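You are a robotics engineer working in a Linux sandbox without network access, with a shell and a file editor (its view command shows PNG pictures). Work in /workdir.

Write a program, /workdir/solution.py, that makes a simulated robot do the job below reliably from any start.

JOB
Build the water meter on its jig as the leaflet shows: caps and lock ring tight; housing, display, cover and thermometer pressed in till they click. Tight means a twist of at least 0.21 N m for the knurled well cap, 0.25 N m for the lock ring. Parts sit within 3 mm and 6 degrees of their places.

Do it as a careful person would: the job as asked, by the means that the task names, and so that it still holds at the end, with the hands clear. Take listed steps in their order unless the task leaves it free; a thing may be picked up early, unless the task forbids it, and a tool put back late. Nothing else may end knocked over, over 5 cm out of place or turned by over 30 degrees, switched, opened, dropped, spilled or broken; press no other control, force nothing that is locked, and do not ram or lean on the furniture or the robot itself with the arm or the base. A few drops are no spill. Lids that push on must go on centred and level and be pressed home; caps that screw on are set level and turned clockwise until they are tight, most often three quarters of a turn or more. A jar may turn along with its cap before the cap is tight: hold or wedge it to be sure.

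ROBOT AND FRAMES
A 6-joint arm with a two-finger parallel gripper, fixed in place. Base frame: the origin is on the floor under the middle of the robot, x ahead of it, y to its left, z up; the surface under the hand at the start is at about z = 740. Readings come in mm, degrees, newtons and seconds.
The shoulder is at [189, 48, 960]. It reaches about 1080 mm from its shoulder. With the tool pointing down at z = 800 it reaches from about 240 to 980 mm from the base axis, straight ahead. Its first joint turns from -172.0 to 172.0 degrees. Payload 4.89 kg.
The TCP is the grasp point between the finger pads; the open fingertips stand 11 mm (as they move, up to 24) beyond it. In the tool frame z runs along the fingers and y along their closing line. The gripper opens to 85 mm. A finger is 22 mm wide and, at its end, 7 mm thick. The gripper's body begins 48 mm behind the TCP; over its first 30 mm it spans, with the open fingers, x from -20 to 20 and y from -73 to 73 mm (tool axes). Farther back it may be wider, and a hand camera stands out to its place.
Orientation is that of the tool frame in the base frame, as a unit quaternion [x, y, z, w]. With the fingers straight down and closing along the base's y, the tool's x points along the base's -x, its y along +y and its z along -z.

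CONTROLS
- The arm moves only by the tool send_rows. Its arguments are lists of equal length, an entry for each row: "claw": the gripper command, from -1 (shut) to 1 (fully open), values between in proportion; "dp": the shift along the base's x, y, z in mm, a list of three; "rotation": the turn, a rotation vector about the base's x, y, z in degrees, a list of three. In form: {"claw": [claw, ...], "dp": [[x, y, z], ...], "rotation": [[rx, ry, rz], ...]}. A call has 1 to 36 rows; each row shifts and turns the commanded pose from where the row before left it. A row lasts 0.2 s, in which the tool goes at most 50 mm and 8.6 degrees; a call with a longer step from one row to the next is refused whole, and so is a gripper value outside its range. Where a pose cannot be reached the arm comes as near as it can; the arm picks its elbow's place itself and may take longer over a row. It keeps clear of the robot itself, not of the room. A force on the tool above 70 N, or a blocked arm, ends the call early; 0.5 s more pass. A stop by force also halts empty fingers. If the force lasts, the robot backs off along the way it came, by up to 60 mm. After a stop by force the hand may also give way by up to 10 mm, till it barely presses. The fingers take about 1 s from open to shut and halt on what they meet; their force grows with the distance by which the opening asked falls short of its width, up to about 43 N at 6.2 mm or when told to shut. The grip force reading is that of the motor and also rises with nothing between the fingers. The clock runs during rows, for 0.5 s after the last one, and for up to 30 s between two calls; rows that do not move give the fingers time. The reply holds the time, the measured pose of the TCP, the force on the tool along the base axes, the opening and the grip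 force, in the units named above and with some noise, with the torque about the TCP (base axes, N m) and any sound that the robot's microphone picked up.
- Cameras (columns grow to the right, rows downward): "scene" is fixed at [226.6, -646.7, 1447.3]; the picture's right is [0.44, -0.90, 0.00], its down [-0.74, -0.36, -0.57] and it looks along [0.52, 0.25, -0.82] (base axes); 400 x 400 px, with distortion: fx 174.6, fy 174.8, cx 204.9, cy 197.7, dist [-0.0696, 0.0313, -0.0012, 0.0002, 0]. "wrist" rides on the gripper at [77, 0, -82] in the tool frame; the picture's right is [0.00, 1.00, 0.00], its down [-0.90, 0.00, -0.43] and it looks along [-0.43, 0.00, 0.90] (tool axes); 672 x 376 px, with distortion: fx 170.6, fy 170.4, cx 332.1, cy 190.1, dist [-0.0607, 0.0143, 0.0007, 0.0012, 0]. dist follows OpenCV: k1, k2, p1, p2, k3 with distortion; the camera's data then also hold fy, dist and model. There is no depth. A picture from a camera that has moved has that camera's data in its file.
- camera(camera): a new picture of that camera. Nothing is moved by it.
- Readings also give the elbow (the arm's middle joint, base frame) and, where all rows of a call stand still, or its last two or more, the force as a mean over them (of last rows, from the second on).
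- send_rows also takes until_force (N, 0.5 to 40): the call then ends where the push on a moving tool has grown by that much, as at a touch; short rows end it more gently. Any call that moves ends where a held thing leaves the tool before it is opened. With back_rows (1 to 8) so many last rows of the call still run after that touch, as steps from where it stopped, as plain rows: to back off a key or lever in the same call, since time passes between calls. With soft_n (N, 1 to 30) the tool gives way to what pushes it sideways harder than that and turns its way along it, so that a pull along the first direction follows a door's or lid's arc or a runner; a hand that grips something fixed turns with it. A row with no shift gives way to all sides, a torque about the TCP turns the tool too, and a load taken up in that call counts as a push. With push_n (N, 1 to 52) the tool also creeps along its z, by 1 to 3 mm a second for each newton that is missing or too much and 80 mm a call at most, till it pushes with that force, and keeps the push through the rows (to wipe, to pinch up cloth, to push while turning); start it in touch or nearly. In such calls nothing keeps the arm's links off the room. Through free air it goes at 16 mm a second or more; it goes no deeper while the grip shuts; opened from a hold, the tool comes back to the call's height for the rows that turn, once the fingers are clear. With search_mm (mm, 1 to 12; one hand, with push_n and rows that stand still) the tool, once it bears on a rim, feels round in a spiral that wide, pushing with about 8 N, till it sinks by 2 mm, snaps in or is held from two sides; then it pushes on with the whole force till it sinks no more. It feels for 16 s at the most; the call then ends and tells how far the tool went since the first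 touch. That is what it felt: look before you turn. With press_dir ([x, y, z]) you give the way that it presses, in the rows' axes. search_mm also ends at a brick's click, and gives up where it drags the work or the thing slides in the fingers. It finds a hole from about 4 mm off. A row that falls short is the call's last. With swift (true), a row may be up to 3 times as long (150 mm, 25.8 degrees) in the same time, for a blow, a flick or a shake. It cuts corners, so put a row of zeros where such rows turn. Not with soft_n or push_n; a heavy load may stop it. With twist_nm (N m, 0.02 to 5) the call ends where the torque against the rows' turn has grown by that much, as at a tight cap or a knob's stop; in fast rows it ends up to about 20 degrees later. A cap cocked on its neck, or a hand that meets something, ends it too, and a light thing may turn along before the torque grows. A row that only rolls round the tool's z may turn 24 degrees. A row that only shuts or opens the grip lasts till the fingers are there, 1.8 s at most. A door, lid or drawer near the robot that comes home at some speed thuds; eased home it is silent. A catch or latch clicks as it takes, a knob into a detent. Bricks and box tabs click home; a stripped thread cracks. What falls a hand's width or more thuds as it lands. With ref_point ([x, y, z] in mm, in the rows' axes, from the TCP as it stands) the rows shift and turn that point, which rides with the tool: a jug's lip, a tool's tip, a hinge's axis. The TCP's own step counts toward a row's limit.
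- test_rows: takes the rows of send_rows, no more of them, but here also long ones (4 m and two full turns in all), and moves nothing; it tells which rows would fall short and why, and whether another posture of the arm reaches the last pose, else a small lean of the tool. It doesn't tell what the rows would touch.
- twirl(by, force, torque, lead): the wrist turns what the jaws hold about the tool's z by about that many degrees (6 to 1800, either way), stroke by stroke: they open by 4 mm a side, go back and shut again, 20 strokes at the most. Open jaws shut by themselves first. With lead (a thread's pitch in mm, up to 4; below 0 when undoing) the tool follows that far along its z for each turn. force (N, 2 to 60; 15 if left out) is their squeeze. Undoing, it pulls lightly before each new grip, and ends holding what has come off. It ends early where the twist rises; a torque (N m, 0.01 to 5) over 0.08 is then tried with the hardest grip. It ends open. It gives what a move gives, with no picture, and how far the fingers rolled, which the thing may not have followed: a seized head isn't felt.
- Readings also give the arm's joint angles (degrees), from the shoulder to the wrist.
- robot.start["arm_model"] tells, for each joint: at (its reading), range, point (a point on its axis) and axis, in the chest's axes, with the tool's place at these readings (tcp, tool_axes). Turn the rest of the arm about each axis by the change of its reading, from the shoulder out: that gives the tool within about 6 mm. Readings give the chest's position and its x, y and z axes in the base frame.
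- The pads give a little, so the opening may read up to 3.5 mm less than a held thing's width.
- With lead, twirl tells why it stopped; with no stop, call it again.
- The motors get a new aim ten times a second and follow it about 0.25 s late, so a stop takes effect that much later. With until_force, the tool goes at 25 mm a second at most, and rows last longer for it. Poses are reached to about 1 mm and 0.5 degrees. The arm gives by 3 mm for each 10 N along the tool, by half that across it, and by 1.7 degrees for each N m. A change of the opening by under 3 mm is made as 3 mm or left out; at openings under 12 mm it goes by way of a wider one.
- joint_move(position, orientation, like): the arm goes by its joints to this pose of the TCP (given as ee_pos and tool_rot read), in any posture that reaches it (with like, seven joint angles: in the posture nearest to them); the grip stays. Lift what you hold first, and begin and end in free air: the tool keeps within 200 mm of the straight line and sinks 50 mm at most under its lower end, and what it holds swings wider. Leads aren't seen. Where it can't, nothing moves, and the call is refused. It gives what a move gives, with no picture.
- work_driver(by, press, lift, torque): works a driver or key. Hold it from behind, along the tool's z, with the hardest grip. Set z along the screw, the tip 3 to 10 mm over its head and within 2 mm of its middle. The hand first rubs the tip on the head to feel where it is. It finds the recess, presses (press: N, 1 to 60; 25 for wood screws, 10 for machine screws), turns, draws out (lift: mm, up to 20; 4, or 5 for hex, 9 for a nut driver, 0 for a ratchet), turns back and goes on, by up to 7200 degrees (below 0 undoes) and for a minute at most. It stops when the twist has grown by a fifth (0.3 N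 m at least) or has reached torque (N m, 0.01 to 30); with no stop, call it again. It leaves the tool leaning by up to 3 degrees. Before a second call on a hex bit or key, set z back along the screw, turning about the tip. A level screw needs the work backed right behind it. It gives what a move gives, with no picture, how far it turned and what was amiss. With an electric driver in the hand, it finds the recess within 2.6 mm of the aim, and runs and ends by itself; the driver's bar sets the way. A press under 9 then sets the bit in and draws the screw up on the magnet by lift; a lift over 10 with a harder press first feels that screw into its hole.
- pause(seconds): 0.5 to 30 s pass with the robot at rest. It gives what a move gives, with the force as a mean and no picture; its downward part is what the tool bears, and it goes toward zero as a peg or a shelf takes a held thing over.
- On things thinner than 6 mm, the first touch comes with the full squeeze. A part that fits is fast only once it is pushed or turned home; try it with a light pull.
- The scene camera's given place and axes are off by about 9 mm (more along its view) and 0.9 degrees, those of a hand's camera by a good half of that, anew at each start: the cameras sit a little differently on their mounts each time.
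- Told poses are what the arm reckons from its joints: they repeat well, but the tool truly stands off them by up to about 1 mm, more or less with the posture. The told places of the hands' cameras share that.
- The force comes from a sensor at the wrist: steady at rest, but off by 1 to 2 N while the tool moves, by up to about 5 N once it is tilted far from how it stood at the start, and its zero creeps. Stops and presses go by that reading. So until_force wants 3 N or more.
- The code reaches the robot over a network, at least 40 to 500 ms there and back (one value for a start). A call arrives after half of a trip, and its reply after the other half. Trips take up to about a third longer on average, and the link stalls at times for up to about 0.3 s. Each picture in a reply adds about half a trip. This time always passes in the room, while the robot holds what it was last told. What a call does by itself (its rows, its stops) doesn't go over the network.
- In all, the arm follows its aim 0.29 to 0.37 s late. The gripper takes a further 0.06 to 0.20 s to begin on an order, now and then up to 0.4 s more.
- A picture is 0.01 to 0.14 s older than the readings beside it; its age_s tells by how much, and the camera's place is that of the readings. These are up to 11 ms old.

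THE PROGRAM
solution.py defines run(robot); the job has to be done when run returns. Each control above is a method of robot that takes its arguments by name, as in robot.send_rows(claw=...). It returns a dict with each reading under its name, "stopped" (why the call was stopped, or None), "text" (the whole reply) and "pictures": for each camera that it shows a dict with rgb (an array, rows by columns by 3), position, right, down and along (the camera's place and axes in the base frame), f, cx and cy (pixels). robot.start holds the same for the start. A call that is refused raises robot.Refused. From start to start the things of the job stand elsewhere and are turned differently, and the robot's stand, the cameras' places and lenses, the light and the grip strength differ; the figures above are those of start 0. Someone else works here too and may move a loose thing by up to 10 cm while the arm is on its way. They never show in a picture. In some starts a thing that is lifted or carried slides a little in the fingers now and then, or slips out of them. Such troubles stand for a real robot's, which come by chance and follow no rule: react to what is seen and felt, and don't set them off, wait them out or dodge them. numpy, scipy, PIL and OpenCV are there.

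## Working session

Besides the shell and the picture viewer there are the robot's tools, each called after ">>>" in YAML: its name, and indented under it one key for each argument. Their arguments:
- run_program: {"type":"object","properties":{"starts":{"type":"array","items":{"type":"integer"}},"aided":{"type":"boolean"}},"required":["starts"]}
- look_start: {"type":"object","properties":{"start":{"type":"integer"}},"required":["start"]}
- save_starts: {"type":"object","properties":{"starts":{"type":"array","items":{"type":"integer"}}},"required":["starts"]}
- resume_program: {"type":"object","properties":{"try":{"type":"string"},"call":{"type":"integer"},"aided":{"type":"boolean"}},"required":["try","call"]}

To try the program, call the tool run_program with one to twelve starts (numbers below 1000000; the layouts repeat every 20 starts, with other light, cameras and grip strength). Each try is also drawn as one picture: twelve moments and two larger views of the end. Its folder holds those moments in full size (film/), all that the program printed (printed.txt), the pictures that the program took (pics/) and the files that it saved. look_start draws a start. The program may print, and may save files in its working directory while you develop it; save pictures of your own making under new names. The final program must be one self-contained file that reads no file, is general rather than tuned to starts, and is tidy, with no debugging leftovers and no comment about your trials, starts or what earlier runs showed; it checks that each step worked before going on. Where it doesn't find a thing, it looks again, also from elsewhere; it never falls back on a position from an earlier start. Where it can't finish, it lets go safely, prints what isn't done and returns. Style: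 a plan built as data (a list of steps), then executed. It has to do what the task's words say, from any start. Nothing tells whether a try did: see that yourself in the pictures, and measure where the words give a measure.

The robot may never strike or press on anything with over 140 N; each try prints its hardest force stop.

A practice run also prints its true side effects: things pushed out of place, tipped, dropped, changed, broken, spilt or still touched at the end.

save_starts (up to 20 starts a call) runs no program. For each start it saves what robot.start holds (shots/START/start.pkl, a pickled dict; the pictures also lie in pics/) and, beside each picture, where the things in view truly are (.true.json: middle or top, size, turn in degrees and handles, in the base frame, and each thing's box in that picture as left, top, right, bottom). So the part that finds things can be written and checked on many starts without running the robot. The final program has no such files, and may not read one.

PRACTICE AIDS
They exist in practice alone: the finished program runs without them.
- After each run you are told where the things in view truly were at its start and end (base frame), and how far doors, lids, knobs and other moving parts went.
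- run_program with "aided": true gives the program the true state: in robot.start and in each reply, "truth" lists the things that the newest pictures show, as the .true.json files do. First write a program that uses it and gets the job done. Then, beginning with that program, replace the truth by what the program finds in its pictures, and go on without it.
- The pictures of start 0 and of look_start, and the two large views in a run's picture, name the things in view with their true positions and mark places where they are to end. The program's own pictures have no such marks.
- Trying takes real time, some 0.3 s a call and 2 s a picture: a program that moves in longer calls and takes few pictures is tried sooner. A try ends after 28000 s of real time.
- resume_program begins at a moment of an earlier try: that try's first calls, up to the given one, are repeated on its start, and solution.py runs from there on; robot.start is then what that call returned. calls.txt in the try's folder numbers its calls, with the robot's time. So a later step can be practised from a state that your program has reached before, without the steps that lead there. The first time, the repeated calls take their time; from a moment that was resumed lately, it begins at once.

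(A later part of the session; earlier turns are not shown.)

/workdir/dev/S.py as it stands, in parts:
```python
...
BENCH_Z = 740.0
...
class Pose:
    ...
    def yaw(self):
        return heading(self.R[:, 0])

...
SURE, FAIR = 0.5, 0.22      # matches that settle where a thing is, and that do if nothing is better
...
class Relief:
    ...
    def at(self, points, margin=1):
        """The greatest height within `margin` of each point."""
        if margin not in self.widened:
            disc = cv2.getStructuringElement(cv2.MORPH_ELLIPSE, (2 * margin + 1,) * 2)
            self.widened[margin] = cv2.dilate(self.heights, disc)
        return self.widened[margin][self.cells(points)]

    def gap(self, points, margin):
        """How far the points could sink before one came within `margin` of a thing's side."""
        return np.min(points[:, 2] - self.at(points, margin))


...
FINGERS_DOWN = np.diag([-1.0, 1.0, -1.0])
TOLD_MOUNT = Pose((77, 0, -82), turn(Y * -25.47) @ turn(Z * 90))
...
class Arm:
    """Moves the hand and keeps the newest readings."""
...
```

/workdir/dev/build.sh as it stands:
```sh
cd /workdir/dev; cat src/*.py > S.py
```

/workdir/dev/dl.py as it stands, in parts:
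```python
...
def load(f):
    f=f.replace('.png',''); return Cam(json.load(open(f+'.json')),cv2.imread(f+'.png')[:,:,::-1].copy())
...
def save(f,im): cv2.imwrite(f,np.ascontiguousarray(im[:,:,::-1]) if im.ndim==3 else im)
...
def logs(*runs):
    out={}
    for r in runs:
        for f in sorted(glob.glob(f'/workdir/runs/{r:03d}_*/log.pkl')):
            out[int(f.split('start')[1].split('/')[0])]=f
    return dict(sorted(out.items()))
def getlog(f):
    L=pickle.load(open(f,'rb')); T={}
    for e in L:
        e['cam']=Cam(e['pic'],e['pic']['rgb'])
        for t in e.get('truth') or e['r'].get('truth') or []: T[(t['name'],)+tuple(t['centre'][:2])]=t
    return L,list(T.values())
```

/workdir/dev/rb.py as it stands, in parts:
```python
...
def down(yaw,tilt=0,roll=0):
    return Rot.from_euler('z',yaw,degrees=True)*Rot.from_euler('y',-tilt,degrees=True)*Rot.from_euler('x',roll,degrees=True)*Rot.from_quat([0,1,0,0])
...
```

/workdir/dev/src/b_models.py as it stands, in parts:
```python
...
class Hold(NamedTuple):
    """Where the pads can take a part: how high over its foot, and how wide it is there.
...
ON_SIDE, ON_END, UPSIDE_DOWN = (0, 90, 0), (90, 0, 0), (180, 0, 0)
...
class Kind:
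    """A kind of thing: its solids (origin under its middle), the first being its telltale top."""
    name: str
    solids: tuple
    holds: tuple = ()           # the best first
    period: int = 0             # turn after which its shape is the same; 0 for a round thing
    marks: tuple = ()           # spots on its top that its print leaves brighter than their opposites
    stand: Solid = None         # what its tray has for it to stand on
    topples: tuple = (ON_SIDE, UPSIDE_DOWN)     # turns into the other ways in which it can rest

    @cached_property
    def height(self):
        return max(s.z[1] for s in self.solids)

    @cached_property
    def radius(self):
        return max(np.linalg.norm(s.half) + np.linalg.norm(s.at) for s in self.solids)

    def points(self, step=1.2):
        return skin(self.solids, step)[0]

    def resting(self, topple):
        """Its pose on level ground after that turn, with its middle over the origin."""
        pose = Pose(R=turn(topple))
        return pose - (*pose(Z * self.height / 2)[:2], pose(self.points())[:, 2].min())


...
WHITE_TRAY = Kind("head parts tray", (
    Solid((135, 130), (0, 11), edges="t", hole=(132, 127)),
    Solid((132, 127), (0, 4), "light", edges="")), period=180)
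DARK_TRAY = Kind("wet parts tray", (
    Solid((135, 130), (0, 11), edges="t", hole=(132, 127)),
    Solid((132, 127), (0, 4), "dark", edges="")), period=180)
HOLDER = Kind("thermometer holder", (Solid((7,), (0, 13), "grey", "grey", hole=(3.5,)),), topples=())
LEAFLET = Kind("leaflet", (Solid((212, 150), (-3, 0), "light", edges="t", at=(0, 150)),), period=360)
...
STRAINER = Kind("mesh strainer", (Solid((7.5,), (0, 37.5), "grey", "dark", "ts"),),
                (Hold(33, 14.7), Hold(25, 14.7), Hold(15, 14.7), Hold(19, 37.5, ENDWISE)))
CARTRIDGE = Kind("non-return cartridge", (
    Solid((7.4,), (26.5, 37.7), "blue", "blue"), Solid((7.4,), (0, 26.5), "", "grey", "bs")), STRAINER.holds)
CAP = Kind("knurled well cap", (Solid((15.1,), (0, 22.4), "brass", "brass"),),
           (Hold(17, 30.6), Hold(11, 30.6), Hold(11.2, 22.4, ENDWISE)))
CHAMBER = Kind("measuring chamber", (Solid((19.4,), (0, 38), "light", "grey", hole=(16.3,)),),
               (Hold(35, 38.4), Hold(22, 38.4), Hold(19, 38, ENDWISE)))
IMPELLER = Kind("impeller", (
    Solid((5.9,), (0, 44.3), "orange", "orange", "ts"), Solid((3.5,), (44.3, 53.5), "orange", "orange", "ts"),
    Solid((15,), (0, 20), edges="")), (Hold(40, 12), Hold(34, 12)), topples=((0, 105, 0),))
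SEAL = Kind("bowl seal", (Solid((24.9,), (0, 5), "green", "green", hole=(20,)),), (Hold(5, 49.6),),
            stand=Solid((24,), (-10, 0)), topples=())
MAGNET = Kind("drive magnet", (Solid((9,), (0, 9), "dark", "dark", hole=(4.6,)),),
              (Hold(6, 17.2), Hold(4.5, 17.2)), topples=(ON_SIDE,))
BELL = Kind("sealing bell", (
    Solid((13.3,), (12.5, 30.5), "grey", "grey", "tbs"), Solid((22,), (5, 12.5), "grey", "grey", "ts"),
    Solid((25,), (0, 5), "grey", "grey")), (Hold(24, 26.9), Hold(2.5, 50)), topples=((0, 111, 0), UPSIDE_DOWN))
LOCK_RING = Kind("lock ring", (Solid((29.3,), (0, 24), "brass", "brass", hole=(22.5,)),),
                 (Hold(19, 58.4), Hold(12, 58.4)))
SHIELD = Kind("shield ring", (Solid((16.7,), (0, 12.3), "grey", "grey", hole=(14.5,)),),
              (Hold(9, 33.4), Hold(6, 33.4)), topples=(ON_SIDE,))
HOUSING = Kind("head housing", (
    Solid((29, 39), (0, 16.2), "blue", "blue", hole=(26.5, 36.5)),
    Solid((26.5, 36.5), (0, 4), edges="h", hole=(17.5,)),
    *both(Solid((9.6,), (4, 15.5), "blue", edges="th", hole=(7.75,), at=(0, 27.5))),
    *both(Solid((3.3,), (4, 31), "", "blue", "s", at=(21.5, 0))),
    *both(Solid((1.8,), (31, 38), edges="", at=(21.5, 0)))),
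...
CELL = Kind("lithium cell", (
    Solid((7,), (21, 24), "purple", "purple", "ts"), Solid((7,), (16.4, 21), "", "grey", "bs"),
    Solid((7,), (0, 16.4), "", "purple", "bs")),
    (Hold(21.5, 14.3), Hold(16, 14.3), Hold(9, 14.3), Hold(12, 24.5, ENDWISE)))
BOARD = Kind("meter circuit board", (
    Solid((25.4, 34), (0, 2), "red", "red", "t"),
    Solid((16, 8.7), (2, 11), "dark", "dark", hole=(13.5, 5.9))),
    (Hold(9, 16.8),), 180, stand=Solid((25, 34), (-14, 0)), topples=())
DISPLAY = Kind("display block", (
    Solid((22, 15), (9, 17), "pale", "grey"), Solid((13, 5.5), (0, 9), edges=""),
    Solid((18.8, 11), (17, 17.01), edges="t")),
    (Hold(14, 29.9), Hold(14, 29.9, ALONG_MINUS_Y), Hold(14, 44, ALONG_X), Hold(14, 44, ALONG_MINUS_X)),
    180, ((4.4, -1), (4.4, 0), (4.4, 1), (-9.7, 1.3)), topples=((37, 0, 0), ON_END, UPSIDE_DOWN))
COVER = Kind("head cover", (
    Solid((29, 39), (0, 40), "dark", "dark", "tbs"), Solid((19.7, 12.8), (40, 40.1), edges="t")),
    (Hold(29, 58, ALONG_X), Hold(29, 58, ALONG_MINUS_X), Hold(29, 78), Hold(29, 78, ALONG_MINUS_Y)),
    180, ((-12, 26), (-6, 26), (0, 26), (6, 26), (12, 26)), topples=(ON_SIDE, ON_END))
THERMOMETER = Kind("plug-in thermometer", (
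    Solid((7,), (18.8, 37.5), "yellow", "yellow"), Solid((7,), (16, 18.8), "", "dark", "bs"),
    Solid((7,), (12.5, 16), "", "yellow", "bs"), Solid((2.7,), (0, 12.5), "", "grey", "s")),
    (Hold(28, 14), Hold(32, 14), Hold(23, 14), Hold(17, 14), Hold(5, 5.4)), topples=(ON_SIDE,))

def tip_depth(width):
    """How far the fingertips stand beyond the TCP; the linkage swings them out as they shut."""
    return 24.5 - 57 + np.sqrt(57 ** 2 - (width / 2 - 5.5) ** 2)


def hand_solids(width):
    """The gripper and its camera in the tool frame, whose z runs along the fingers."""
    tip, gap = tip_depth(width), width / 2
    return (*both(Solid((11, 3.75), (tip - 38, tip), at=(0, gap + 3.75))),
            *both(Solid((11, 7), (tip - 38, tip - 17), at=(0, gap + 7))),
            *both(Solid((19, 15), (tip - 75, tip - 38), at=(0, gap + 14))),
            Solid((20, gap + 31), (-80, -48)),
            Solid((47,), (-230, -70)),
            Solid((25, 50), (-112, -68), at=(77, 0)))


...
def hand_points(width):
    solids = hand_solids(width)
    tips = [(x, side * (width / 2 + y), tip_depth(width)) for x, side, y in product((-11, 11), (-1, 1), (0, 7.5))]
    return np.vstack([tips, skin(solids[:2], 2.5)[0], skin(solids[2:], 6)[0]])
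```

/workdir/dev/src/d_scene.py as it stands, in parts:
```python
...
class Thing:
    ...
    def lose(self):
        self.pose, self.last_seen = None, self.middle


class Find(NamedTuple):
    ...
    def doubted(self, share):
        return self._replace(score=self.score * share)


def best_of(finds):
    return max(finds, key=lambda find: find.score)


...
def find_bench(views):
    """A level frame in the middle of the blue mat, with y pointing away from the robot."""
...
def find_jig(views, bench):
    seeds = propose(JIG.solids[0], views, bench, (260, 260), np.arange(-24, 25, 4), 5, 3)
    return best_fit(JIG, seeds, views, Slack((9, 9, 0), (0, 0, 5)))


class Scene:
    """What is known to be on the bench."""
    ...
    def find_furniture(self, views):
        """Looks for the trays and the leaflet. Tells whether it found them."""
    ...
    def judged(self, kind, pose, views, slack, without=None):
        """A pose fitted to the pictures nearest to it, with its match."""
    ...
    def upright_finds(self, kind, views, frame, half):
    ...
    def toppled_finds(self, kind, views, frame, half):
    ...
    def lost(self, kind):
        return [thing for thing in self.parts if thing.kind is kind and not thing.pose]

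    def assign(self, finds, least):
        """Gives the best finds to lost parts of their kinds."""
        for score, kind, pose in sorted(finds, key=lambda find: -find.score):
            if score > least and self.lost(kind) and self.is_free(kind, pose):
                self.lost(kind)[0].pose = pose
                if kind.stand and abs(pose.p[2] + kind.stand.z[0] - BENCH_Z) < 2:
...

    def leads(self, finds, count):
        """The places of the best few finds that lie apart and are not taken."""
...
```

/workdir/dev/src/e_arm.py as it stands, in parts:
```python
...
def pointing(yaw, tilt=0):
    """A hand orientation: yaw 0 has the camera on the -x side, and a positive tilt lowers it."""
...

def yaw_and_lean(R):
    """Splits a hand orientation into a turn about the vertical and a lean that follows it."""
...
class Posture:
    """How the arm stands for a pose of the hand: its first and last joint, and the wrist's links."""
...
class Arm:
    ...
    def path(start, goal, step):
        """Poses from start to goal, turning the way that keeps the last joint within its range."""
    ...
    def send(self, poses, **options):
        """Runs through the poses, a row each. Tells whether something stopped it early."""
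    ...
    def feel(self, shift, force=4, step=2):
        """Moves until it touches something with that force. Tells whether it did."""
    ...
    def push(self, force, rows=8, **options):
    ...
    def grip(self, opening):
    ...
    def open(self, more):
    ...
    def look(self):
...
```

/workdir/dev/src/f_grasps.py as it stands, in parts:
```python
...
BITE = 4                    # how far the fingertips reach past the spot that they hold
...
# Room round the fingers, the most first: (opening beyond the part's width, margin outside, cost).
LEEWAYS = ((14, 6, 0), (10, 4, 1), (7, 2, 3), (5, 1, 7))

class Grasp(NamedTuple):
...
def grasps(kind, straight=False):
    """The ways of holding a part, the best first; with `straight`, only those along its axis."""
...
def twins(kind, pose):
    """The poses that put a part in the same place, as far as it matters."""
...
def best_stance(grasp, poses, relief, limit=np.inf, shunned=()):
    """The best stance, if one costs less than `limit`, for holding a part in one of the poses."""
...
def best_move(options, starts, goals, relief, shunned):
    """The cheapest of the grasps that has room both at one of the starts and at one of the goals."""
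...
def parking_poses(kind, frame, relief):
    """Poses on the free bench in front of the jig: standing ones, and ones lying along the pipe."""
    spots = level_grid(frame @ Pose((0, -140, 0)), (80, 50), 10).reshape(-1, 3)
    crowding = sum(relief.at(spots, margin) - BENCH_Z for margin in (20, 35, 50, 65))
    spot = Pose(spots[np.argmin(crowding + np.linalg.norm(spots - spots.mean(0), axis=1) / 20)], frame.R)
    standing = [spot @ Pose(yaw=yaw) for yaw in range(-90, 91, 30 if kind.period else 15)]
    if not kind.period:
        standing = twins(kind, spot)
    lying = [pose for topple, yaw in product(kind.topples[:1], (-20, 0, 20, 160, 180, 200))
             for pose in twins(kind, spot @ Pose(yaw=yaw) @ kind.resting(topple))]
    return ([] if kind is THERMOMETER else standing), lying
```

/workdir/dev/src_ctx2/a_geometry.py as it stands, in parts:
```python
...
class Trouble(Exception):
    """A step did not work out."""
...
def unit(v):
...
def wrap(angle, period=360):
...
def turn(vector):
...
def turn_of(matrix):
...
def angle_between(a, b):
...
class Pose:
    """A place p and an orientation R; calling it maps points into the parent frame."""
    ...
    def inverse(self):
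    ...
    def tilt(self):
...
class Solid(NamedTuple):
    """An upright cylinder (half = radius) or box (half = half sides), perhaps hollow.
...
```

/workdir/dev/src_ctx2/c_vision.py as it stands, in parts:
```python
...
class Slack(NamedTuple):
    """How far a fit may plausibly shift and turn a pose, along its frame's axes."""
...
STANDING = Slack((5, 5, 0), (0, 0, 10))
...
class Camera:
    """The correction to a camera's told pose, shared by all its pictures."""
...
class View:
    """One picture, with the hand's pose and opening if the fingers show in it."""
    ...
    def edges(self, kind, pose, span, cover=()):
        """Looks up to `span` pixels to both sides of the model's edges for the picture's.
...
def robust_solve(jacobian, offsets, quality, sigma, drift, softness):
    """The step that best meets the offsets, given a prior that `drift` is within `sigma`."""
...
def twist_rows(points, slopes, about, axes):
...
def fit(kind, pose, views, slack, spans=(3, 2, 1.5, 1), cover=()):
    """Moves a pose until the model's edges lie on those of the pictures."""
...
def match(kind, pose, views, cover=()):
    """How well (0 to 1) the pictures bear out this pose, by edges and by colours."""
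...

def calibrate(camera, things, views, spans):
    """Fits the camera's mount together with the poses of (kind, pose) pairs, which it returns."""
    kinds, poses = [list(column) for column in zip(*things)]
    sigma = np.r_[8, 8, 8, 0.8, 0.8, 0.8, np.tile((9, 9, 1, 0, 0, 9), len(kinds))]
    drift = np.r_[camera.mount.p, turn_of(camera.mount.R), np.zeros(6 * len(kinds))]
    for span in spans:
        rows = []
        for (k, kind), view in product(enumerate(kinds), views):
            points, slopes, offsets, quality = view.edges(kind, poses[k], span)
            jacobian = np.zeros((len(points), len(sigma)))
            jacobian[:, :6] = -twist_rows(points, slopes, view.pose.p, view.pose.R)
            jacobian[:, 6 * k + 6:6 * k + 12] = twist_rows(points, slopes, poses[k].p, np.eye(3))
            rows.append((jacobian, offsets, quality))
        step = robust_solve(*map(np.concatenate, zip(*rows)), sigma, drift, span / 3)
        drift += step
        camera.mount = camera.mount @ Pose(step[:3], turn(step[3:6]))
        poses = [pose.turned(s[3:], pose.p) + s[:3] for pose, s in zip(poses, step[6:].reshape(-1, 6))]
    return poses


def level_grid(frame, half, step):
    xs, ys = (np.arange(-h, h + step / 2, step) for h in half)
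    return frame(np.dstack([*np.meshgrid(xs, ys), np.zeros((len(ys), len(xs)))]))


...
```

```bash
cd /workdir/dev; python - <<'E'
s=open('src/b_models.py').read()
s=s.replace("""    topples: tuple = (ON_SIDE, UPSIDE_DOWN)     # turns into the other ways in which it can rest
""","""    topples: tuple = (ON_SIDE, UPSIDE_DOWN)     # turns into the other ways in which it can rest
    stands: bool = True         # whether it stays upright on its foot
""").replace("Hold(5, 5.4)), topples=(ON_SIDE,))","Hold(5, 5.4)), topples=(ON_SIDE,), stands=False)")
open('src/b_models.py','w').write(s)
s=open('src/f_grasps.py').read()
s=s.replace('''    standing = [spot @ Pose(yaw=yaw) for yaw in range(-90, 91, 30 if kind.period else 15)]
    if not kind.period:
        standing = twins(kind, spot)
''','''    yaws = range(-90, 91, 30) if kind.marks else range(0, 360, 15)
    standing = [spot @ Pose(yaw=yaw) for yaw in yaws if kind.stands]
''').replace("return ([] if kind is THERMOMETER else standing), lying","return standing, lying")
open('src/f_grasps.py','w').write(s)
E
cat > src/g_fitter.py <<'E'


# ---------------------------------------------------------------- looking about

HEADROOM = 14               # kept under the hand and its load on the way
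TALLEST = 62                # no loose part is taller

# Places of the camera in the jig's frame, each with the hand's turn and tilt.
OVERVIEWS = ((0, -110, 350), (-150, -150, 350), (150, -150, 350))
JIG_VIEWS = ((50, -50, 185, 60, 0), (60, -90, 140, 40, 30), (0, -10, 180, 0, 0),
             (-60, -90, 140, -40, 30), (-50, -50, 185, -60, 0))
SWEEPS = (
    ((150, -180, 205, 0, 0), (350, -180, 205, 0, 0), (350, -30, 205, 0, 0), (150, -30, 205, 0, 0), *JIG_VIEWS,
     (-150, -30, 205, 0, 0), (-350, -30, 205, 0, 0), (-350, -180, 205, 0, 0), (-150, -180, 205, 0, 0)),
    (*((x, -190, 190, -70, 0) for x in (-450, -270, -90, 90, 270)),
     *((x, -10, 190, 70, 0) for x in (440, 270, 90, -90, -270))))
WHOLE_BENCH = Pose((0, -60, 0)), (520, 260)


class Scout:
    """Takes the hand about over the bench, and finds things there."""

    def __init__(self, robot):
        self.arm = Arm(robot)
        self.scene = None
        self.load = self.held = None        # the part in the hand, and its pose in the tool frame

    def needed_height(self, hand, relief, opening):
        """How high the hand has to be there to clear everything, also a part that has been moved."""
        points = [hand_points(round(width)) for width in (self.arm.width, opening)]
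        if self.load:
            points.append(self.held(self.load.kind.points(3)))
        points = hand(np.vstack(points))
        return hand.p[2] - min(relief.gap(points, 20) - HEADROOM, points[:, 2].min() - BENCH_Z - TALLEST)

    def travel(self, goal, opening=None):
        """Goes straight up, over whatever is in the way, and straight down to the goal."""
        arm, relief = self.arm, self.scene.relief()
        route = [arm.aim, *arm.path(arm.aim, goal, 30)]
        heights = maximum_filter([max(pose.p[2], self.needed_height(pose, relief, opening or arm.width))
                                  for pose in route], 3, mode="nearest")
        heights = np.minimum(np.maximum.accumulate(heights), np.maximum.accumulate(heights[::-1])[::-1])
        route = [Pose((*pose.p[:2], height), pose.R) for pose, height in zip(route, heights)]
        if heights[0] > arm.aim.p[2] + 3:
            arm.move(route[0])
        arm.opening = opening or arm.opening
        arm.move(*route[1:])
        if heights[-1] > goal.p[2] + 3:
            arm.move(goal)

    def look_from(self, x, y, z, yaw=0, tilt=0):
        """A picture from that place in the jig's frame, or from as near as the hand can get."""
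        R = self.scene.frame.R @ pointing(90 + yaw, tilt)
        hand = Pose(self.scene.frame((x, y, z)) - R @ TOLD_MOUNT.p, R)
        relief = self.scene.relief()
        for _ in range(40):
            hand += Z * max(0, self.needed_height(hand, relief, 85) - hand.p[2])
            excess = Posture(hand).stretch - np.clip(Posture(hand).stretch, REACH[0] + 15, REACH[1] - 15)
            if not excess:
                break
            hand -= (excess + np.sign(excess)) * unit((hand.p - SHOULDER) * (1, 1, 0))
        self.travel(hand, 85)
        return self.arm.look()

    def look_round(self, point):
        """Close pictures of a point from three sides."""
        spot = self.scene.frame.inverse(point)
        return [self.look_from(*(spot + turn(Z * yaw) @ (0, -65, 90)), yaw, 30) for yaw in (-70, 0, 70)]

    def take_bearings(self, kinds):
        """Finds the jig, the camera's true mount, the trays and the parts."""
        arm = self.arm
        pictures = arm.reading["pictures"]
        bench = find_bench([View(pictures["scene"], Camera()), View(pictures["wrist"], arm.wrist_camera)])
        self.scene = scene = Scene(bench @ Pose((0, -60, 0)))
        for place in OVERVIEWS:
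            jig = find_jig([self.look_from(*place)], bench)
            if jig.score > FAIR / 2:
                break
        else:
            raise Trouble("the jig is not in sight")
        scene.jig.pose, views = jig.pose, []
        for sweep in SWEEPS:
            views += [self.look_from(*place) for place in sweep]
            calibrate(arm.wrist_camera, [scene.jig], views, (8, 6, 5, 4, 4, 3, 3, 2, 2, 1.5, 1))
            if scene.find_furniture(views):
                break
        else:
            raise Trouble("the trays and the leaflet are not all in sight")
        calibrate(arm.wrist_camera, [scene.jig, *scene.trays], views, (2, 1.5, 1, 1))
        scene.parts = [Thing(kind) for kind in (*kinds, HOLDER)]
        self.search({*kinds, HOLDER}, views, scene.frame @ WHOLE_BENCH[0], WHOLE_BENCH[1])
        self.search_bench(kinds, SWEEPS[1:])

    def search(self, kinds, views, frame, half):
        """Finds lost parts: at once where they plainly stand in the pictures, else by a closer look."""
        scene = self.scene
        kinds = sorted((kind for kind in kinds if scene.lost(kind)), key=lambda kind: kind.name)
        finds = [find for kind in kinds if kind.stands for find in scene.upright_finds(kind, views, frame, half)]
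        scene.assign(finds, SURE)
        for kind in filter(scene.lost, kinds):
            hints = [find for find in finds if find.kind is kind] + list(scene.toppled_finds(kind, views, frame, half))
            close = []
            for place in scene.leads(hints, 2 + len(scene.lost(kind))):
                if scene.lost(kind):
                    close += self.inspect(kind, place, self.look_round(place))
                    scene.assign(close, SURE - 0.1)
            scene.assign(close, FAIR)

    def inspect(self, kind, place, views, half=(45, 45)):
        """All the ways in which the pictures may show a part near that place."""
        frame = Pose((*place[:2], BENCH_Z), self.scene.frame.R)
        upright = self.scene.upright_finds(kind, views, frame, half) if kind.stands else ()
        return [*upright, *self.scene.toppled_finds(kind, views, frame, half)]

    def search_bench(self, kinds, sweeps):
        for sweep in sweeps:
            if any(map(self.scene.lost, kinds)):
                views = [self.look_from(*place) for place in sweep]
                self.search(set(kinds), views, self.scene.frame @ WHOLE_BENCH[0], WHOLE_BENCH[1])


# ---------------------------------------------------------------- fitting parts

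ATTEMPTS = 7
GENTLE = 4.5                # the jaws are asked for this much less than the part's width
STROKE = 135                # the last joint turns this far to either side when screwing
LEAD = 2 / 360              # the threads' advance per degree
SEATED = Slack((0.7, 0.7, 3), (2, 2, 2))


class Step(NamedTuple):
    kind: Kind
    seat: tuple                 # where the part's foot ends, in the jig's frame
    fastening: str = ""         # "screw", "click", or nothing for a part that is just set in
    travel: float = 0           # how far the fastening takes it down from where it first rests
    twist: float = 0            # N m at which it counts as tight
    any_grasp: bool = True      # whether a leaning hand may fit it


class Fitter(Scout):
    """Fetches parts and fits them."""

    def seat(self, step):
        return self.scene.frame @ Pose(step.seat)

    def install(self, step):
        loose = [part for part in self.scene.parts if part.kind is step.kind and not part.seated]
        part, shunned = max(loose, key=lambda part: bool(part.pose)), []
        for _ in range(ATTEMPTS):
            try:
                self.free_hand()
                self.locate(part, step)
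                if not self.is_in_seat(part.pose, step, step.travel):
                    self.insert(step, self.fetch(part, step, shunned))
                {"screw": self.screw, "click": self.click, "": self.let_go}[step.fastening](step)
                self.check(part, step)
                return
            except Trouble as trouble:
                print(f"{step.kind.name}: {trouble}")
        raise Trouble(f"the {step.kind.name} could not be fitted")

    def is_in_seat(self, pose, step, above=0):
        offset = pose.p - self.seat(step).p
        return np.hypot(*offset[:2]) < 2.5 and -2.5 < offset[2] < above + 2.2 and pose.tilt < 6

    def sight_in_seat(self, part, step, views):
        return best_of(self.scene.judged(step.kind, self.seat(step) + Z * above, views, SEATED, part)
                       for above in {0, step.travel})

    def locate(self, part, step):
        """Looks for a lost part: in its seat, round its last place, then all over the bench."""
        scene, kind = self.scene, part.kind
        if not part.pose and part.last_seen is not None:
            place = np.r_[part.last_seen[:2], scene.relief().at(part.last_seen, 10) + 10]
            views = self.look_round(place)
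            find = self.sight_in_seat(part, step, views)
            if find.score > SURE - 0.1 and self.is_in_seat(find.pose, step, step.travel):
                part.pose = find.pose
            scene.assign(self.inspect(kind, place, views), SURE - 0.1)
            self.search({kind}, views, Pose((*place[:2], BENCH_Z), scene.frame.R), (130, 130))
        if not part.pose:
            self.search_bench({kind}, SWEEPS)
        if not part.pose:
            raise Trouble("it is nowhere in sight")

    def plan(self, part, step, shunned):
        """A move to the seat if there is one, else to a free spot from which to take it anew."""
        kind, relief = part.kind, self.scene.relief(part)
        starts = twins(kind, part.pose)
        move = best_move(grasps(kind, not step.any_grasp), starts, twins(kind, self.seat(step)), relief, shunned)
        if move.grasp:
            return move, True
        for goals in parking_poses(kind, self.scene.frame, relief):
            move = best_move(grasps(kind), starts, goals, relief, shunned)
            if move.grasp:
                return move, False
        part.lose()
        raise Trouble("there is no room to take it")

    def fetch(self, part, step, shunned):
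        """Takes the part in a grasp that suits its seat. Gives the move that is planned for it."""
        for _ in range(5):
            move, to_seat = self.plan(part, step, shunned)
            if self.pick(part, move, step, shunned):
                if to_seat:
                    return move
                self.park(move.place.hand @ move.grasp.held)
        raise Trouble("no grasp suits its seat")

    def pick(self, part, move, step, shunned):
        """Takes a last look at the part and grips it. Tells if it did, or the plan needs renewing."""
        arm, kind, hand, expected = self.arm, part.kind, move.pick.hand, part.pose
        up = unit(Z - hand.R[2, 1] * hand.R[:, 1])
        depth = expected(kind.points())[:, 2].max() - hand(hand_points(move.pick.opening))[:, 2].min()
        self.travel(hand + up * (depth + 18), move.pick.opening)
        slack = STANDING if expected.tilt < 1 else Slack((2, 2, 0.5), (1, 1, 4))
        find = self.scene.judged(kind, expected, [arm.look()], slack, part)
        if find.score < FAIR:
            part.lose()
            raise Trouble("it is not where it was")
        part.pose, change = find.pose, find.pose @ expected.inverse
        if np.linalg.norm(change(hand.p) - hand.p) > 3 or np.linalg.norm(turn_of(change.R)) > 8:
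            return False
        hand = change @ hand
        arm.move(hand + up * (depth + 3))
        arm.feel(hand.p - arm.aim.p, 5, 4)
        reached = arm.pose.p[2] - hand.p[2] < 1.8
        if reached:
            arm.grip(max(0, move.grasp.width - GENTLE) if not step.fastening else 0)
        if not reached or abs(arm.width - move.grasp.width) > 2.5:
            arm.grip(move.pick.opening)
            arm.move(hand + up * (depth + 18))
            shunned.append(hand.R)
            part.lose()
            raise Trouble("the fingers did not close on it" if reached else "something is in the fingers' way")
        self.load, part.pose = part, None
        self.held = move.grasp.held + (hand.p - arm.pose.p) @ hand.R * (1, 0, 1)
        self.held = self.sight_in_hand([0], Slack((1, 0.3, 0.1), (0, 0, 0))).pose
        return True

    def sight_in_hand(self, slides, slack, view=None):
        """The load's best fit, in the tool frame, from seeds that have slid down by so much."""
        view, kind = view or self.arm.look(), self.load.kind
        fingers = [(hand_solids(view.width)[:-2], view.hand)]
        poses = [fit(kind, view.hand @ self.held - Z * slide, [view], slack._replace(axes=view.hand.R), cover=fingers)
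                 for slide in slides]
        return best_of(Find(match(kind, pose, [view], fingers) - 0.01 * slide, kind, view.hand.inverse @ pose)
                       for pose, slide in zip(poses, slides))

    def lower(self, goal):
        """Brings the load over its goal, sees how it lies in the fingers and feels it down."""
        arm, kind = self.arm, self.load.kind
        below = self.scene.relief().at(level_grid(Pose(goal.p), (kind.radius + 3,) * 2, 2), 1).max()
        lift = max(0, below - goal(kind.points())[:, 2].min()) + 3
        self.travel(goal @ self.held.inverse + Z * (lift + 14))
        view = arm.look()
        slid = self.sight_in_hand([0, 3, 6, 9], Slack((0.3, 0.3, 3), (0, 0, 0)), view)
        turned = self.sight_in_hand([0, 3, 6, 9], Slack((2, 0.3, 3), (0, 10, 0)), view)
        self.held = best_of((slid, turned.doubted(0.8))).pose
        arm.move(goal @ self.held.inverse + Z * lift)
        if not arm.feel(-Z * (lift + 5)):
            raise Trouble("nothing was felt where it should rest")

    def load_height(self, goal):
        return (self.arm.pose @ self.held).p[2] - goal.p[2]

    def insert(self, step, move):
        """Sets the load into its seat, feeling for the way in if it catches on a rim."""
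        arm, goal = self.arm, move.place.hand @ move.grasp.held
        self.leeway = move.place.opening - move.grasp.width
        arm.clicked = False
        self.lower(goal)
        for force, options in ((6, {"soft_n": 1}), (8, {"search_mm": 4}), (6, {"soft_n": 1})):
            if self.load_height(goal) > step.travel + 1.5:
                arm.push(force, 12, **options)
        if self.load_height(goal) > step.travel + 2.2:
            raise Trouble("it does not go in")

    def park(self, goal):
        self.leeway = 14
        self.lower(goal)
        part = self.load
        self.let_go()
        part.lose()
        self.scene.assign(self.inspect(part.kind, part.last_seen, self.look_round(part.last_seen)), FAIR)
        if not part.pose:
            raise Trouble("it did not stay where it was set down")

    def let_go(self, step=None):
        arm = self.arm
        if self.load:
            if arm.reading["ft_force"][2] - arm.idle_force > 4:
                arm.push(2)
            self.load.pose, self.load = arm.pose @ self.held, None
            arm.open(self.leeway)

    def free_hand(self):
        """After a failure: parks a part that is still held, or notes where it was lost."""
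        part, arm = self.load, self.arm
        if part and arm.width > arm.opening + 2.5:
            relief = self.scene.relief()
            for goals in parking_poses(part.kind, self.scene.frame, relief):
                hand = best_stance(Grasp(0, self.held, round(arm.width)), goals, relief).hand
                if hand:
                    return self.park(hand @ self.held)
            raise Trouble("there is no room to set it down")
        if part:
            part.last_seen, self.load = (arm.pose @ self.held).p, None

    def screw(self, step):
        """Turns a cap or ring clockwise, stroke by stroke, until it is tight."""
        arm, seat, hold = self.arm, self.seat(step), step.kind.holds[0]
        holding, left = bool(self.load), step.travel
        if holding:
            arm.push(5, soft_n=1)
            self.load.pose, self.load = seat + Z * left, None
        for stroke in range(8):
            if stroke or not holding:
                hand = seat + Z * (left + hold.level - BITE + tip_depth(hold.width))
                hand.R = pointing(Posture(Pose(hand.p, FINGERS_DOWN)).swing + STROKE)
                if not stroke:
                    self.travel(hand, hold.width + 9)
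                arm.move(hand)
                arm.grip(0)
            try:
                start, roll = arm.aim, arm.roll
                stopped = arm.send([start.turned(-Z * angle, seat.p) - Z * min(left, angle * LEAD)
                                    for angle in np.arange(7.9, STROKE - roll, 7.9)], twist_nm=0.2)
                left = max(0, left - (arm.roll - roll) * LEAD)
                if stopped and self.tighten(step, seat):
                    return
            finally:
                arm.open(9)
        raise Trouble("it does not get tight")

    def tighten(self, step, seat):
        """Turns on in small steps. Tells whether it bore well over the twist that is asked for."""
        arm, twists = self.arm, []
        for _ in range(12):
            arm.send([arm.aim.turned(-Z * 2.5, seat.p)] * 3)
            twists.append(arm.reading["ft_torque"][2])
            if min(twists[-2:]) > 1.7 * step.twist:
                break
        return max(twists) > 1.2 * step.twist

    def click(self, step):
        """Presses a part home: while holding it, and if that is not enough, from above."""
        arm, top = self.arm, step.kind.solids[0]
        if self.load:
            self.press((14, 22, 28, 34))
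            self.let_go()
        if not arm.clicked:
            opening = 2 * top.half[-1] - 8
            hand = Pose(self.seat(step)(Z * (top.z[1] + tip_depth(opening))), self.scene.frame.R @ pointing(180))
            self.travel(hand + Z * (step.travel + 10), opening)
            arm.feel(-Z * (step.travel + 14))
            self.press((25, 35, 45, 52))
            arm.push(2)
        if not arm.clicked:
            print(f"{step.kind.name}: no click was heard")

    def press(self, forces):
        for force in forces:
            if not self.arm.clicked:
                self.arm.push(force)

    def check(self, part, step):
        """Looks whether the part sits in its place; if it doesn't seem to, again from three sides."""
        self.arm.move(self.arm.aim + Z * 45)
        find = self.sight_in_seat(part, step, [self.arm.look()])
        if find.score < FAIR or not self.is_in_seat(find.pose, step):
            find = self.sight_in_seat(part, step, self.look_round(part.middle))
        if find.score < FAIR / 2:
            part.lose()
            raise Trouble("it is not in its seat")
        part.pose = find.pose
        if not self.is_in_seat(find.pose, step):
            raise Trouble("it does not sit right")
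        part.pose, part.seated = self.seat(step), True

    def stand_clear(self):
        self.free_hand()
        R = self.scene.frame.R @ pointing(90)
        self.travel(Pose(self.scene.frame((0, -200, 260)), R), 85)
E
cat > src/h_plan.py <<'E'


# ---------------------------------------------------------------- the job

PLAN = [
    Step(STRAINER, (-56, 0, 26.3)),
    Step(CARTRIDGE, (56, 0, 26.3)),
    Step(CAP, (-56, 0, 45), "screw", 6, twist=0.21, any_grasp=False),
    Step(CAP, (56, 0, 45), "screw", 6, twist=0.21, any_grasp=False),
    Step(CHAMBER, (0, 0, 34)),
    Step(IMPELLER, (0, 0, 39.1)),
    Step(SEAL, (0, 0, 62.4), any_grasp=False),
    Step(MAGNET, (0, 0, 84.4)),
    Step(BELL, (0, 0, 67.3)),
    Step(LOCK_RING, (0, 0, 54), "screw", 6, twist=0.25, any_grasp=False),
    Step(SHIELD, (0, 0, 80.2)),
    Step(HOUSING, (0, 0, 80.2), "click", 1.2, any_grasp=False),
    Step(CELL, (0, 27.2, 84.2)),
    Step(CELL, (0, -27.2, 84.2)),
    Step(BOARD, (0, 0, 111.4), any_grasp=False),
    Step(DISPLAY, (0, 0, 113.6), "click", 7.5, any_grasp=False),
    Step(THERMOMETER, (81, 0, 43.7), "click", 5),
    Step(COVER, (0, 0, 96.3), "click", 1.4, any_grasp=False),
]


def run(robot):
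    fitter, to_do = Fitter(robot), list(PLAN)
    try:
        fitter.take_bearings([step.kind for step in PLAN])
        while to_do:
            fitter.install(to_do[0])
            to_do.pop(0)
    except Trouble as trouble:
        print(f"Stopped: {trouble}.")
    try:
        if fitter.scene:
            fitter.stand_clear()
    except Trouble as trouble:
        print(f"While standing clear: {trouble}.")
    print("Not done: " + ", ".join(step.kind.name for step in to_do) if to_do else "The water meter is built.")
E
python - <<'E'
s=open('/workdir/dev/src/c_vision.py').read()
a=s.index('def calibrate'); b=s.index('def level_grid')
s=s[:a]+'''def calibrate(camera, things, views, spans):
    """Fits the camera's mount together with the poses of things that stand on the bench."""
    sigma = np.r_[8, 8, 8, 0.8, 0.8, 0.8, np.tile((9, 9, 0, 0, 0, 9), len(things))]
    drift = np.r_[camera.mount.p, turn_of(camera.mount.R), np.zeros(6 * len(things))]
    for span in spans:
        rows = []
        for (k, thing), view in product(enumerate(things), views):
            points, slopes, offsets, quality = view.edges(thing.kind, thing.pose, span)
            jacobian = np.zeros((len(points), len(sigma)))
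            jacobian[:, :6] = -twist_rows(points, slopes, view.pose.p, view.pose.R)
            jacobian[:, 6 * k + 6:6 * k + 12] = twist_rows(points, slopes, thing.pose.p, np.eye(3))
            rows.append((jacobian, offsets, quality))
        step = robust_solve(*map(np.concatenate, zip(*rows)), sigma, drift, span / 3)
        drift += step
        camera.mount = camera.mount @ Pose(step[:3], turn(step[3:6]))
        for thing, change in zip(things, step[6:].reshape(-1, 6)):
            thing.pose = thing.pose.turned(change[3:], thing.pose.p) + change[:3]


'''+s[b:]
open('/workdir/dev/src/c_vision.py','w').write(s)
E
sh build.sh
cat > t6.py <<'E'
"""offline planner test on truth poses"""
from vt import *
import time,sys
from scipy.spatial.transform import Rotation as Rot
KN={s.kind.name:s.kind for s in PLAN}
class Old:
    def __init__(s,*a): pass
class U(pickle.Unpickler):
    def find_class(s,m,n): return Old if n in('Scene','Thing','Kind') else super().find_class(m,n)
for s in dl.logs(7,8):
    if len(sys.argv)>1 and str(s) not in sys.argv[1:]: continue
    old,cam=U(open(f'scene_{s}.pk','rb')).load(); L,T=dl.getlog(dl.logs(7,8)[s])
    sc=Scene(old.jig.pose); sc.trays=[Thing(k,t.pose) for k,t in zip((WHITE_TRAY,DARK_TRAY),old.trays)]
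    sc.fixtures=[Thing(LEAFLET,old.fixtures[0].pose@Pose(X*a)) for a in(-60,60)]
    for t in old.parts:
        k=KN.get(t.kind.name,HOLDER); p=t.pose
        ts=[x for x in T if x['name']==k.name]
        if ts and (p is None or min(np.linalg.norm(x['centre']-p(Z*k.height/2)) for x in ts)>4 or (p.tilt>20 and ts[0]['tilt']<3 and k is not CELL)):
            p=Pose((*ts[-1]['centre'][:2],ts[-1]['foot_top_z'][0]))
        sc.parts.append(Thing(k,p))
        if k.stand: sc.fixtures.append(Thing(Kind('stand',(k.stand,)),p))
    f=Fitter.__new__(Fitter); f.scene=sc; out=[]; t00=time.time()
    for st in PLAN:
        part=[p for p in sc.parts if p.kind is st.kind and not p.seated][0]; txt=''
        for _ in range(3):
            t0=time.time()
            try: m,ok=f.plan(part,st,[])
            except Trouble as e: txt+=' NONE'; break
            lean=lambda h:round(angle_between(h.R[:,2],-Z)); yaw=lambda h: round(wrap(yaw_and_lean(h.R)[0]+45))
            if m.cost>3.5 or not ok or s==0 or txt: txt+=f' [{"" if ok else "PARK "}c{m.cost:.1f} g{m.grasp.cost:.1f} lean{lean(m.pick.hand)}/{lean(m.place.hand)} yaw{yaw(m.pick.hand)}/{yaw(m.place.hand)} +{m.pick.opening-m.grasp.width:.0f}/{m.place.opening-m.grasp.width:.0f} {time.time()-t0:.1f}s]'
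            if ok: break
            part.pose=m.place.hand@m.grasp.held
        if txt: out.append(st.kind.name.split()[-1]+txt)
        part.pose=f.seat(st); part.seated=True
    print(s,round(time.time()-t00),'s',*out,sep='\n   ' if s==0 else ' | ',flush=True)
E
OMP_NUM_THREADS=1 python t6.py 0
```

```text
0
   28
   s
   strainer [c0.0 g0.0 lean0/0 yaw15/1 +14/14 1.9s]
   cartridge [c0.6 g0.0 lean0/0 yaw30/-89 +14/14 0.7s]
   cap [c0.3 g0.0 lean0/0 yaw15/61 +14/14 0.2s]
   cap [c0.2 g0.0 lean0/0 yaw30/46 +14/14 0.1s]
   chamber [c0.0 g0.0 lean0/0 yaw30/1 +14/14 0.3s]
   impeller [c0.0 g0.0 lean0/0 yaw30/1 +14/14 0.4s]
   seal [c1.1 g0.0 lean0/0 yaw30/31 +14/10 0.2s]
   magnet [c1.2 g0.0 lean0/0 yaw-75/1 +14/10 0.3s]
   bell [c1.1 g0.0 lean0/0 yaw30/-29 +14/10 0.5s]
   ring [c3.0 g0.0 lean0/0 yaw15/1 +14/7 0.3s]
   ring [c3.0 g0.0 lean0/0 yaw-30/1 +14/7 0.8s]
   housing [c0.0 g0.0 lean0/0 yaw-1/0 +14/14 0.1s]
   cell NONE
   cell [c0.0 g0.0 lean0/0 yaw-30/1 +14/14 0.1s]
   board [c0.9 g0.0 lean0/0 yaw-91/90 +14/14 0.1s]
   block [c0.7 g0.0 lean0/0 yaw-37/-90 +14/14 0.1s]
   thermometer NONE
   cover [c0.4 g0.3 lean0/0 yaw-1/0 +14/14 0.1s]
```

```bash
cd /workdir/dev; cat > t7.py <<'E'
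exec(open('t6.py').read().split("    f=Fitter.__new__")[0])
fr=sc.frame
for p in sc.parts:
    if p.kind in(CELL,THERMOMETER,HOLDER,MAGNET): print(p.kind.name,fr.inverse(p.pose.p),p.pose.tilt,fr.R.T@p.pose.R[:,2])
for t in sc.trays: print(fr.inverse(t.pose.p),t.pose.yaw)
print([(t['centre'],t['tilt'],t['foot_top_z']) for t in T if 'thermo' in t['name'] or 'cell' in t['name']])
r=sc.relief(); h=r.heights[700+100:700+450,500-230:500+60].T[::-1]
dl.save('a.png',cv2.resize(np.clip((h-740)*10,0,255).astype(np.uint8),None,fx=2.5,fy=2.5,interpolation=cv2.INTER_NEAREST))
E
OMP_NUM_THREADS=1 python t7.py 0
```

```text
drive magnet [ 250.35 -164.59    4.  ] 0.00011459665254114654 [0. 0. 1.]
lithium cell [346.75 -80.74   4.  ] 0.00011459665254114654 [0. 0. 1.]
lithium cell [346.75 -80.74   4.  ] 0.00011459665254114654 [0. 0. 1.]
plug-in thermometer [ 219.28 -179.22   11.8 ] 91.82861967923166 [-0.94 -0.33 -0.03]
thermometer holder [ 220.59 -158.79    4.  ] 0.00011459665254114654 [0. 0. 1.]
[311.36 -75.99   0.48] -135.8045521219841
[-272.48  -80.7     0.37] -138.15080367246415
[([331.0, -559.0, 757.0], 0, [744.0, 769.0]), ([471.0, -413.0, 753.0], 0, [740.0, 765.0]), ([360.0, -382.0, 751.0], 90, [744.0, 758.0])]
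```

View /workdir/dev/a.png

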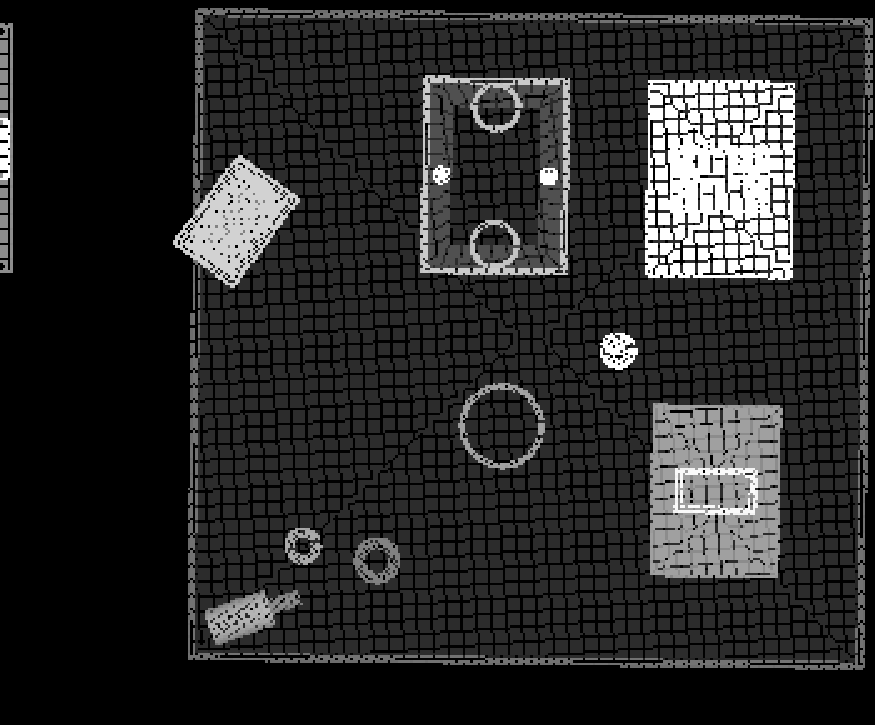

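```bash
cd /workdir/dev; python - <<'E'
s=open('t6.py').read()
s=s.replace("""        if ts and (p is None""","""        if len(ts)==1 and k in(CAP,CELL): ts=[]
        if len(ts)==2 and k is CELL: ts=[ts[sum(q.kind is CELL for q in sc.parts)]]
        if ts and k is CELL and ts[0]['tilt']>80: p=Pose((*ts[0]['centre'][:2],744))@CELL.resting(ON_SIDE)
        elif ts and (p is None""").replace("(p.tilt>20 and ts[0]['tilt']<3 and k is not CELL)","(p.tilt>20 and ts[0]['tilt']<3)").replace(" or s==0 or txt"," or txt").replace(",sep='\\n   ' if s==0 else ' | '",",sep=' | '")
open('t6.py','w').write(s)
s=open('src/f_grasps.py').read()
s=s.replace("(5, 1, 7))","(5, 1, 7), (2.5, 1, 12))")
open('src/f_grasps.py','w').write(s)
s=open('src/b_models.py').read()
s=s.replace("Solid((11, 3.75), (tip - 38, tip), at=(0, gap + 3.75))","Solid((11, 3.5), (tip - 38, tip), at=(0, gap + 3.5))").replace("(-1, 1), (0, 7.5))","(-1, 1), (0, 7))")
open('src/b_models.py','w').write(s)
E
sh build.sh; export OMP_NUM_THREADS=1; (python t6.py 0 1 3 4 5 7 8 > o1.txt 2>&1 & python t6.py 11 12 13 14 15 17 19 > o2.txt 2>&1; wait); cat o1.txt o2.txt
```

```text
0 | 17 | s | thermometer [PARK c25.7 g9.8 lean32/30 yaw-71/70 +2/14 7.8s] [c13.4 g6.1 lean45/45 yaw70/-59 +14/14 1.9s]
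1 | 9 | s | magnet [c6.7 g2.3 lean0/0 yaw-75/15 +7/10 1.8s] | ring [c5.0 g0.8 lean15/15 yaw90/15 +14/7 1.3s] | block [PARK c2.4 g1.6 lean15/15 yaw0/0 +14/14 0.9s] [c0.9 g0.9 lean0/0 yaw0/0 +14/14 0.2s] | thermometer [c12.9 g6.1 lean44/45 yaw38/60 +14/14 1.7s]
3 | 5 | s | block [PARK c2.4 g1.6 lean15/15 yaw5/0 +14/14 0.2s] [c0.9 g0.9 lean0/0 yaw0/0 +14/14 0.1s] | thermometer [c14.0 g6.1 lean44/45 yaw74/59 +14/14 1.5s]
4 | 8 | s | cap [PARK c1.5 g0.8 lean15/15 yaw0/0 +14/14 0.6s] [c0.2 g0.0 lean0/0 yaw1/46 +14/14 0.3s] | thermometer [c12.8 g4.6 lean47/45 yaw30/-59 +14/10 1.8s]
5 | 13 | s | cap [PARK c1.5 g0.8 lean15/15 yaw30/15 +14/14 0.5s] [c0.2 g0.0 lean0/0 yaw14/59 +14/14 0.3s] | impeller [c6.7 g3.8 lean30/30 yaw30/14 +14/14 1.6s] | thermometer [PARK c5.1 g4.5 lean2/0 yaw-77/70 +14/14 4.6s] [c13.0 g6.1 lean45/45 yaw70/59 +14/14 2.0s]
7 | 12 | s | thermometer [PARK c8.1 g6.1 lean14/15 yaw27/70 +10/14 5.2s] [c12.7 g4.6 lean45/45 yaw70/60 +14/10 1.6s]
8 | 16 | s | cell [PARK c21.1 g4.6 lean47/45 yaw39/-15 +5/14 4.6s] [c0.0 g0.0 lean0/0 yaw-1/-1 +14/14 0.2s] | thermometer [PARK c5.0 g4.5 lean0/0 yaw7/70 +14/14 4.6s] [c12.8 g4.6 lean45/45 yaw70/-61 +14/10 1.9s]
11 | 12 | s | magnet [c6.8 g2.3 lean0/0 yaw45/15 +7/10 1.9s] | block [PARK c5.9 g4.0 lean19/15 yaw27/30 +14/14 0.9s] [c0.9 g0.9 lean0/0 yaw30/0 +14/14 0.2s] | thermometer [c12.5 g4.6 lean45/45 yaw-30/60 +14/10 1.8s]
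12 | 9 | s | thermometer [PARK c4.9 g4.5 lean0/0 yaw-25/-70 +14/14 3.8s] [c13.5 g4.6 lean45/45 yaw110/60 +14/10 1.8s]
13 | 17 | s | magnet [c4.4 g2.3 lean0/0 yaw0/0 +10/10 1.5s] | ring [c6.5 g0.0 lean0/0 yaw-90/0 +7/7 2.4s] | thermometer [PARK c20.7 g12.8 lean1/0 yaw-109/70 +5/14 6.9s] [c13.1 g6.1 lean45/45 yaw70/60 +14/14 1.7s]
14 | 7 | s | block [PARK c4.9 g4.0 lean15/15 yaw16/0 +14/14 0.4s] [c0.9 g0.9 lean0/0 yaw0/0 +14/14 0.2s] | thermometer [c13.0 g4.6 lean51/45 yaw-101/75 +14/14 1.8s]
15 | 8 | s | strainer [c3.8 g3.1 lean15/15 yaw30/15 +14/14 1.9s] | housing [c7.5 g0.0 lean0/0 yaw-93/0 +5/14 0.2s] | thermometer [c13.0 g6.1 lean43/45 yaw65/60 +14/14 1.8s]
17 | 10 | s | block [PARK c1.5 g0.8 lean15/15 yaw-17/0 +14/14 0.2s] [PARK c1.5 g0.8 lean15/15 yaw0/0 +14/14 0.2s] [PARK c1.5 g0.8 lean15/15 yaw0/0 +14/14 0.2s] | thermometer NONE
19 | 16 | s | cartridge [c6.8 g3.8 lean30/30 yaw30/44 +14/14 2.2s] | cap [PARK c4.4 g1.5 lean30/30 yaw30/15 +14/14 0.9s] [c0.2 g0.0 lean0/0 yaw14/59 +14/14 0.2s] | block [c3.6 g0.9 lean35/0 yaw-71/0 +14/14 0.2s] | thermometer [PARK c8.1 g6.8 lean1/0 yaw11/70 +10/14 5.8s] [c12.4 g4.6 lean45/45 yaw70/59 +14/10 1.7s]
```

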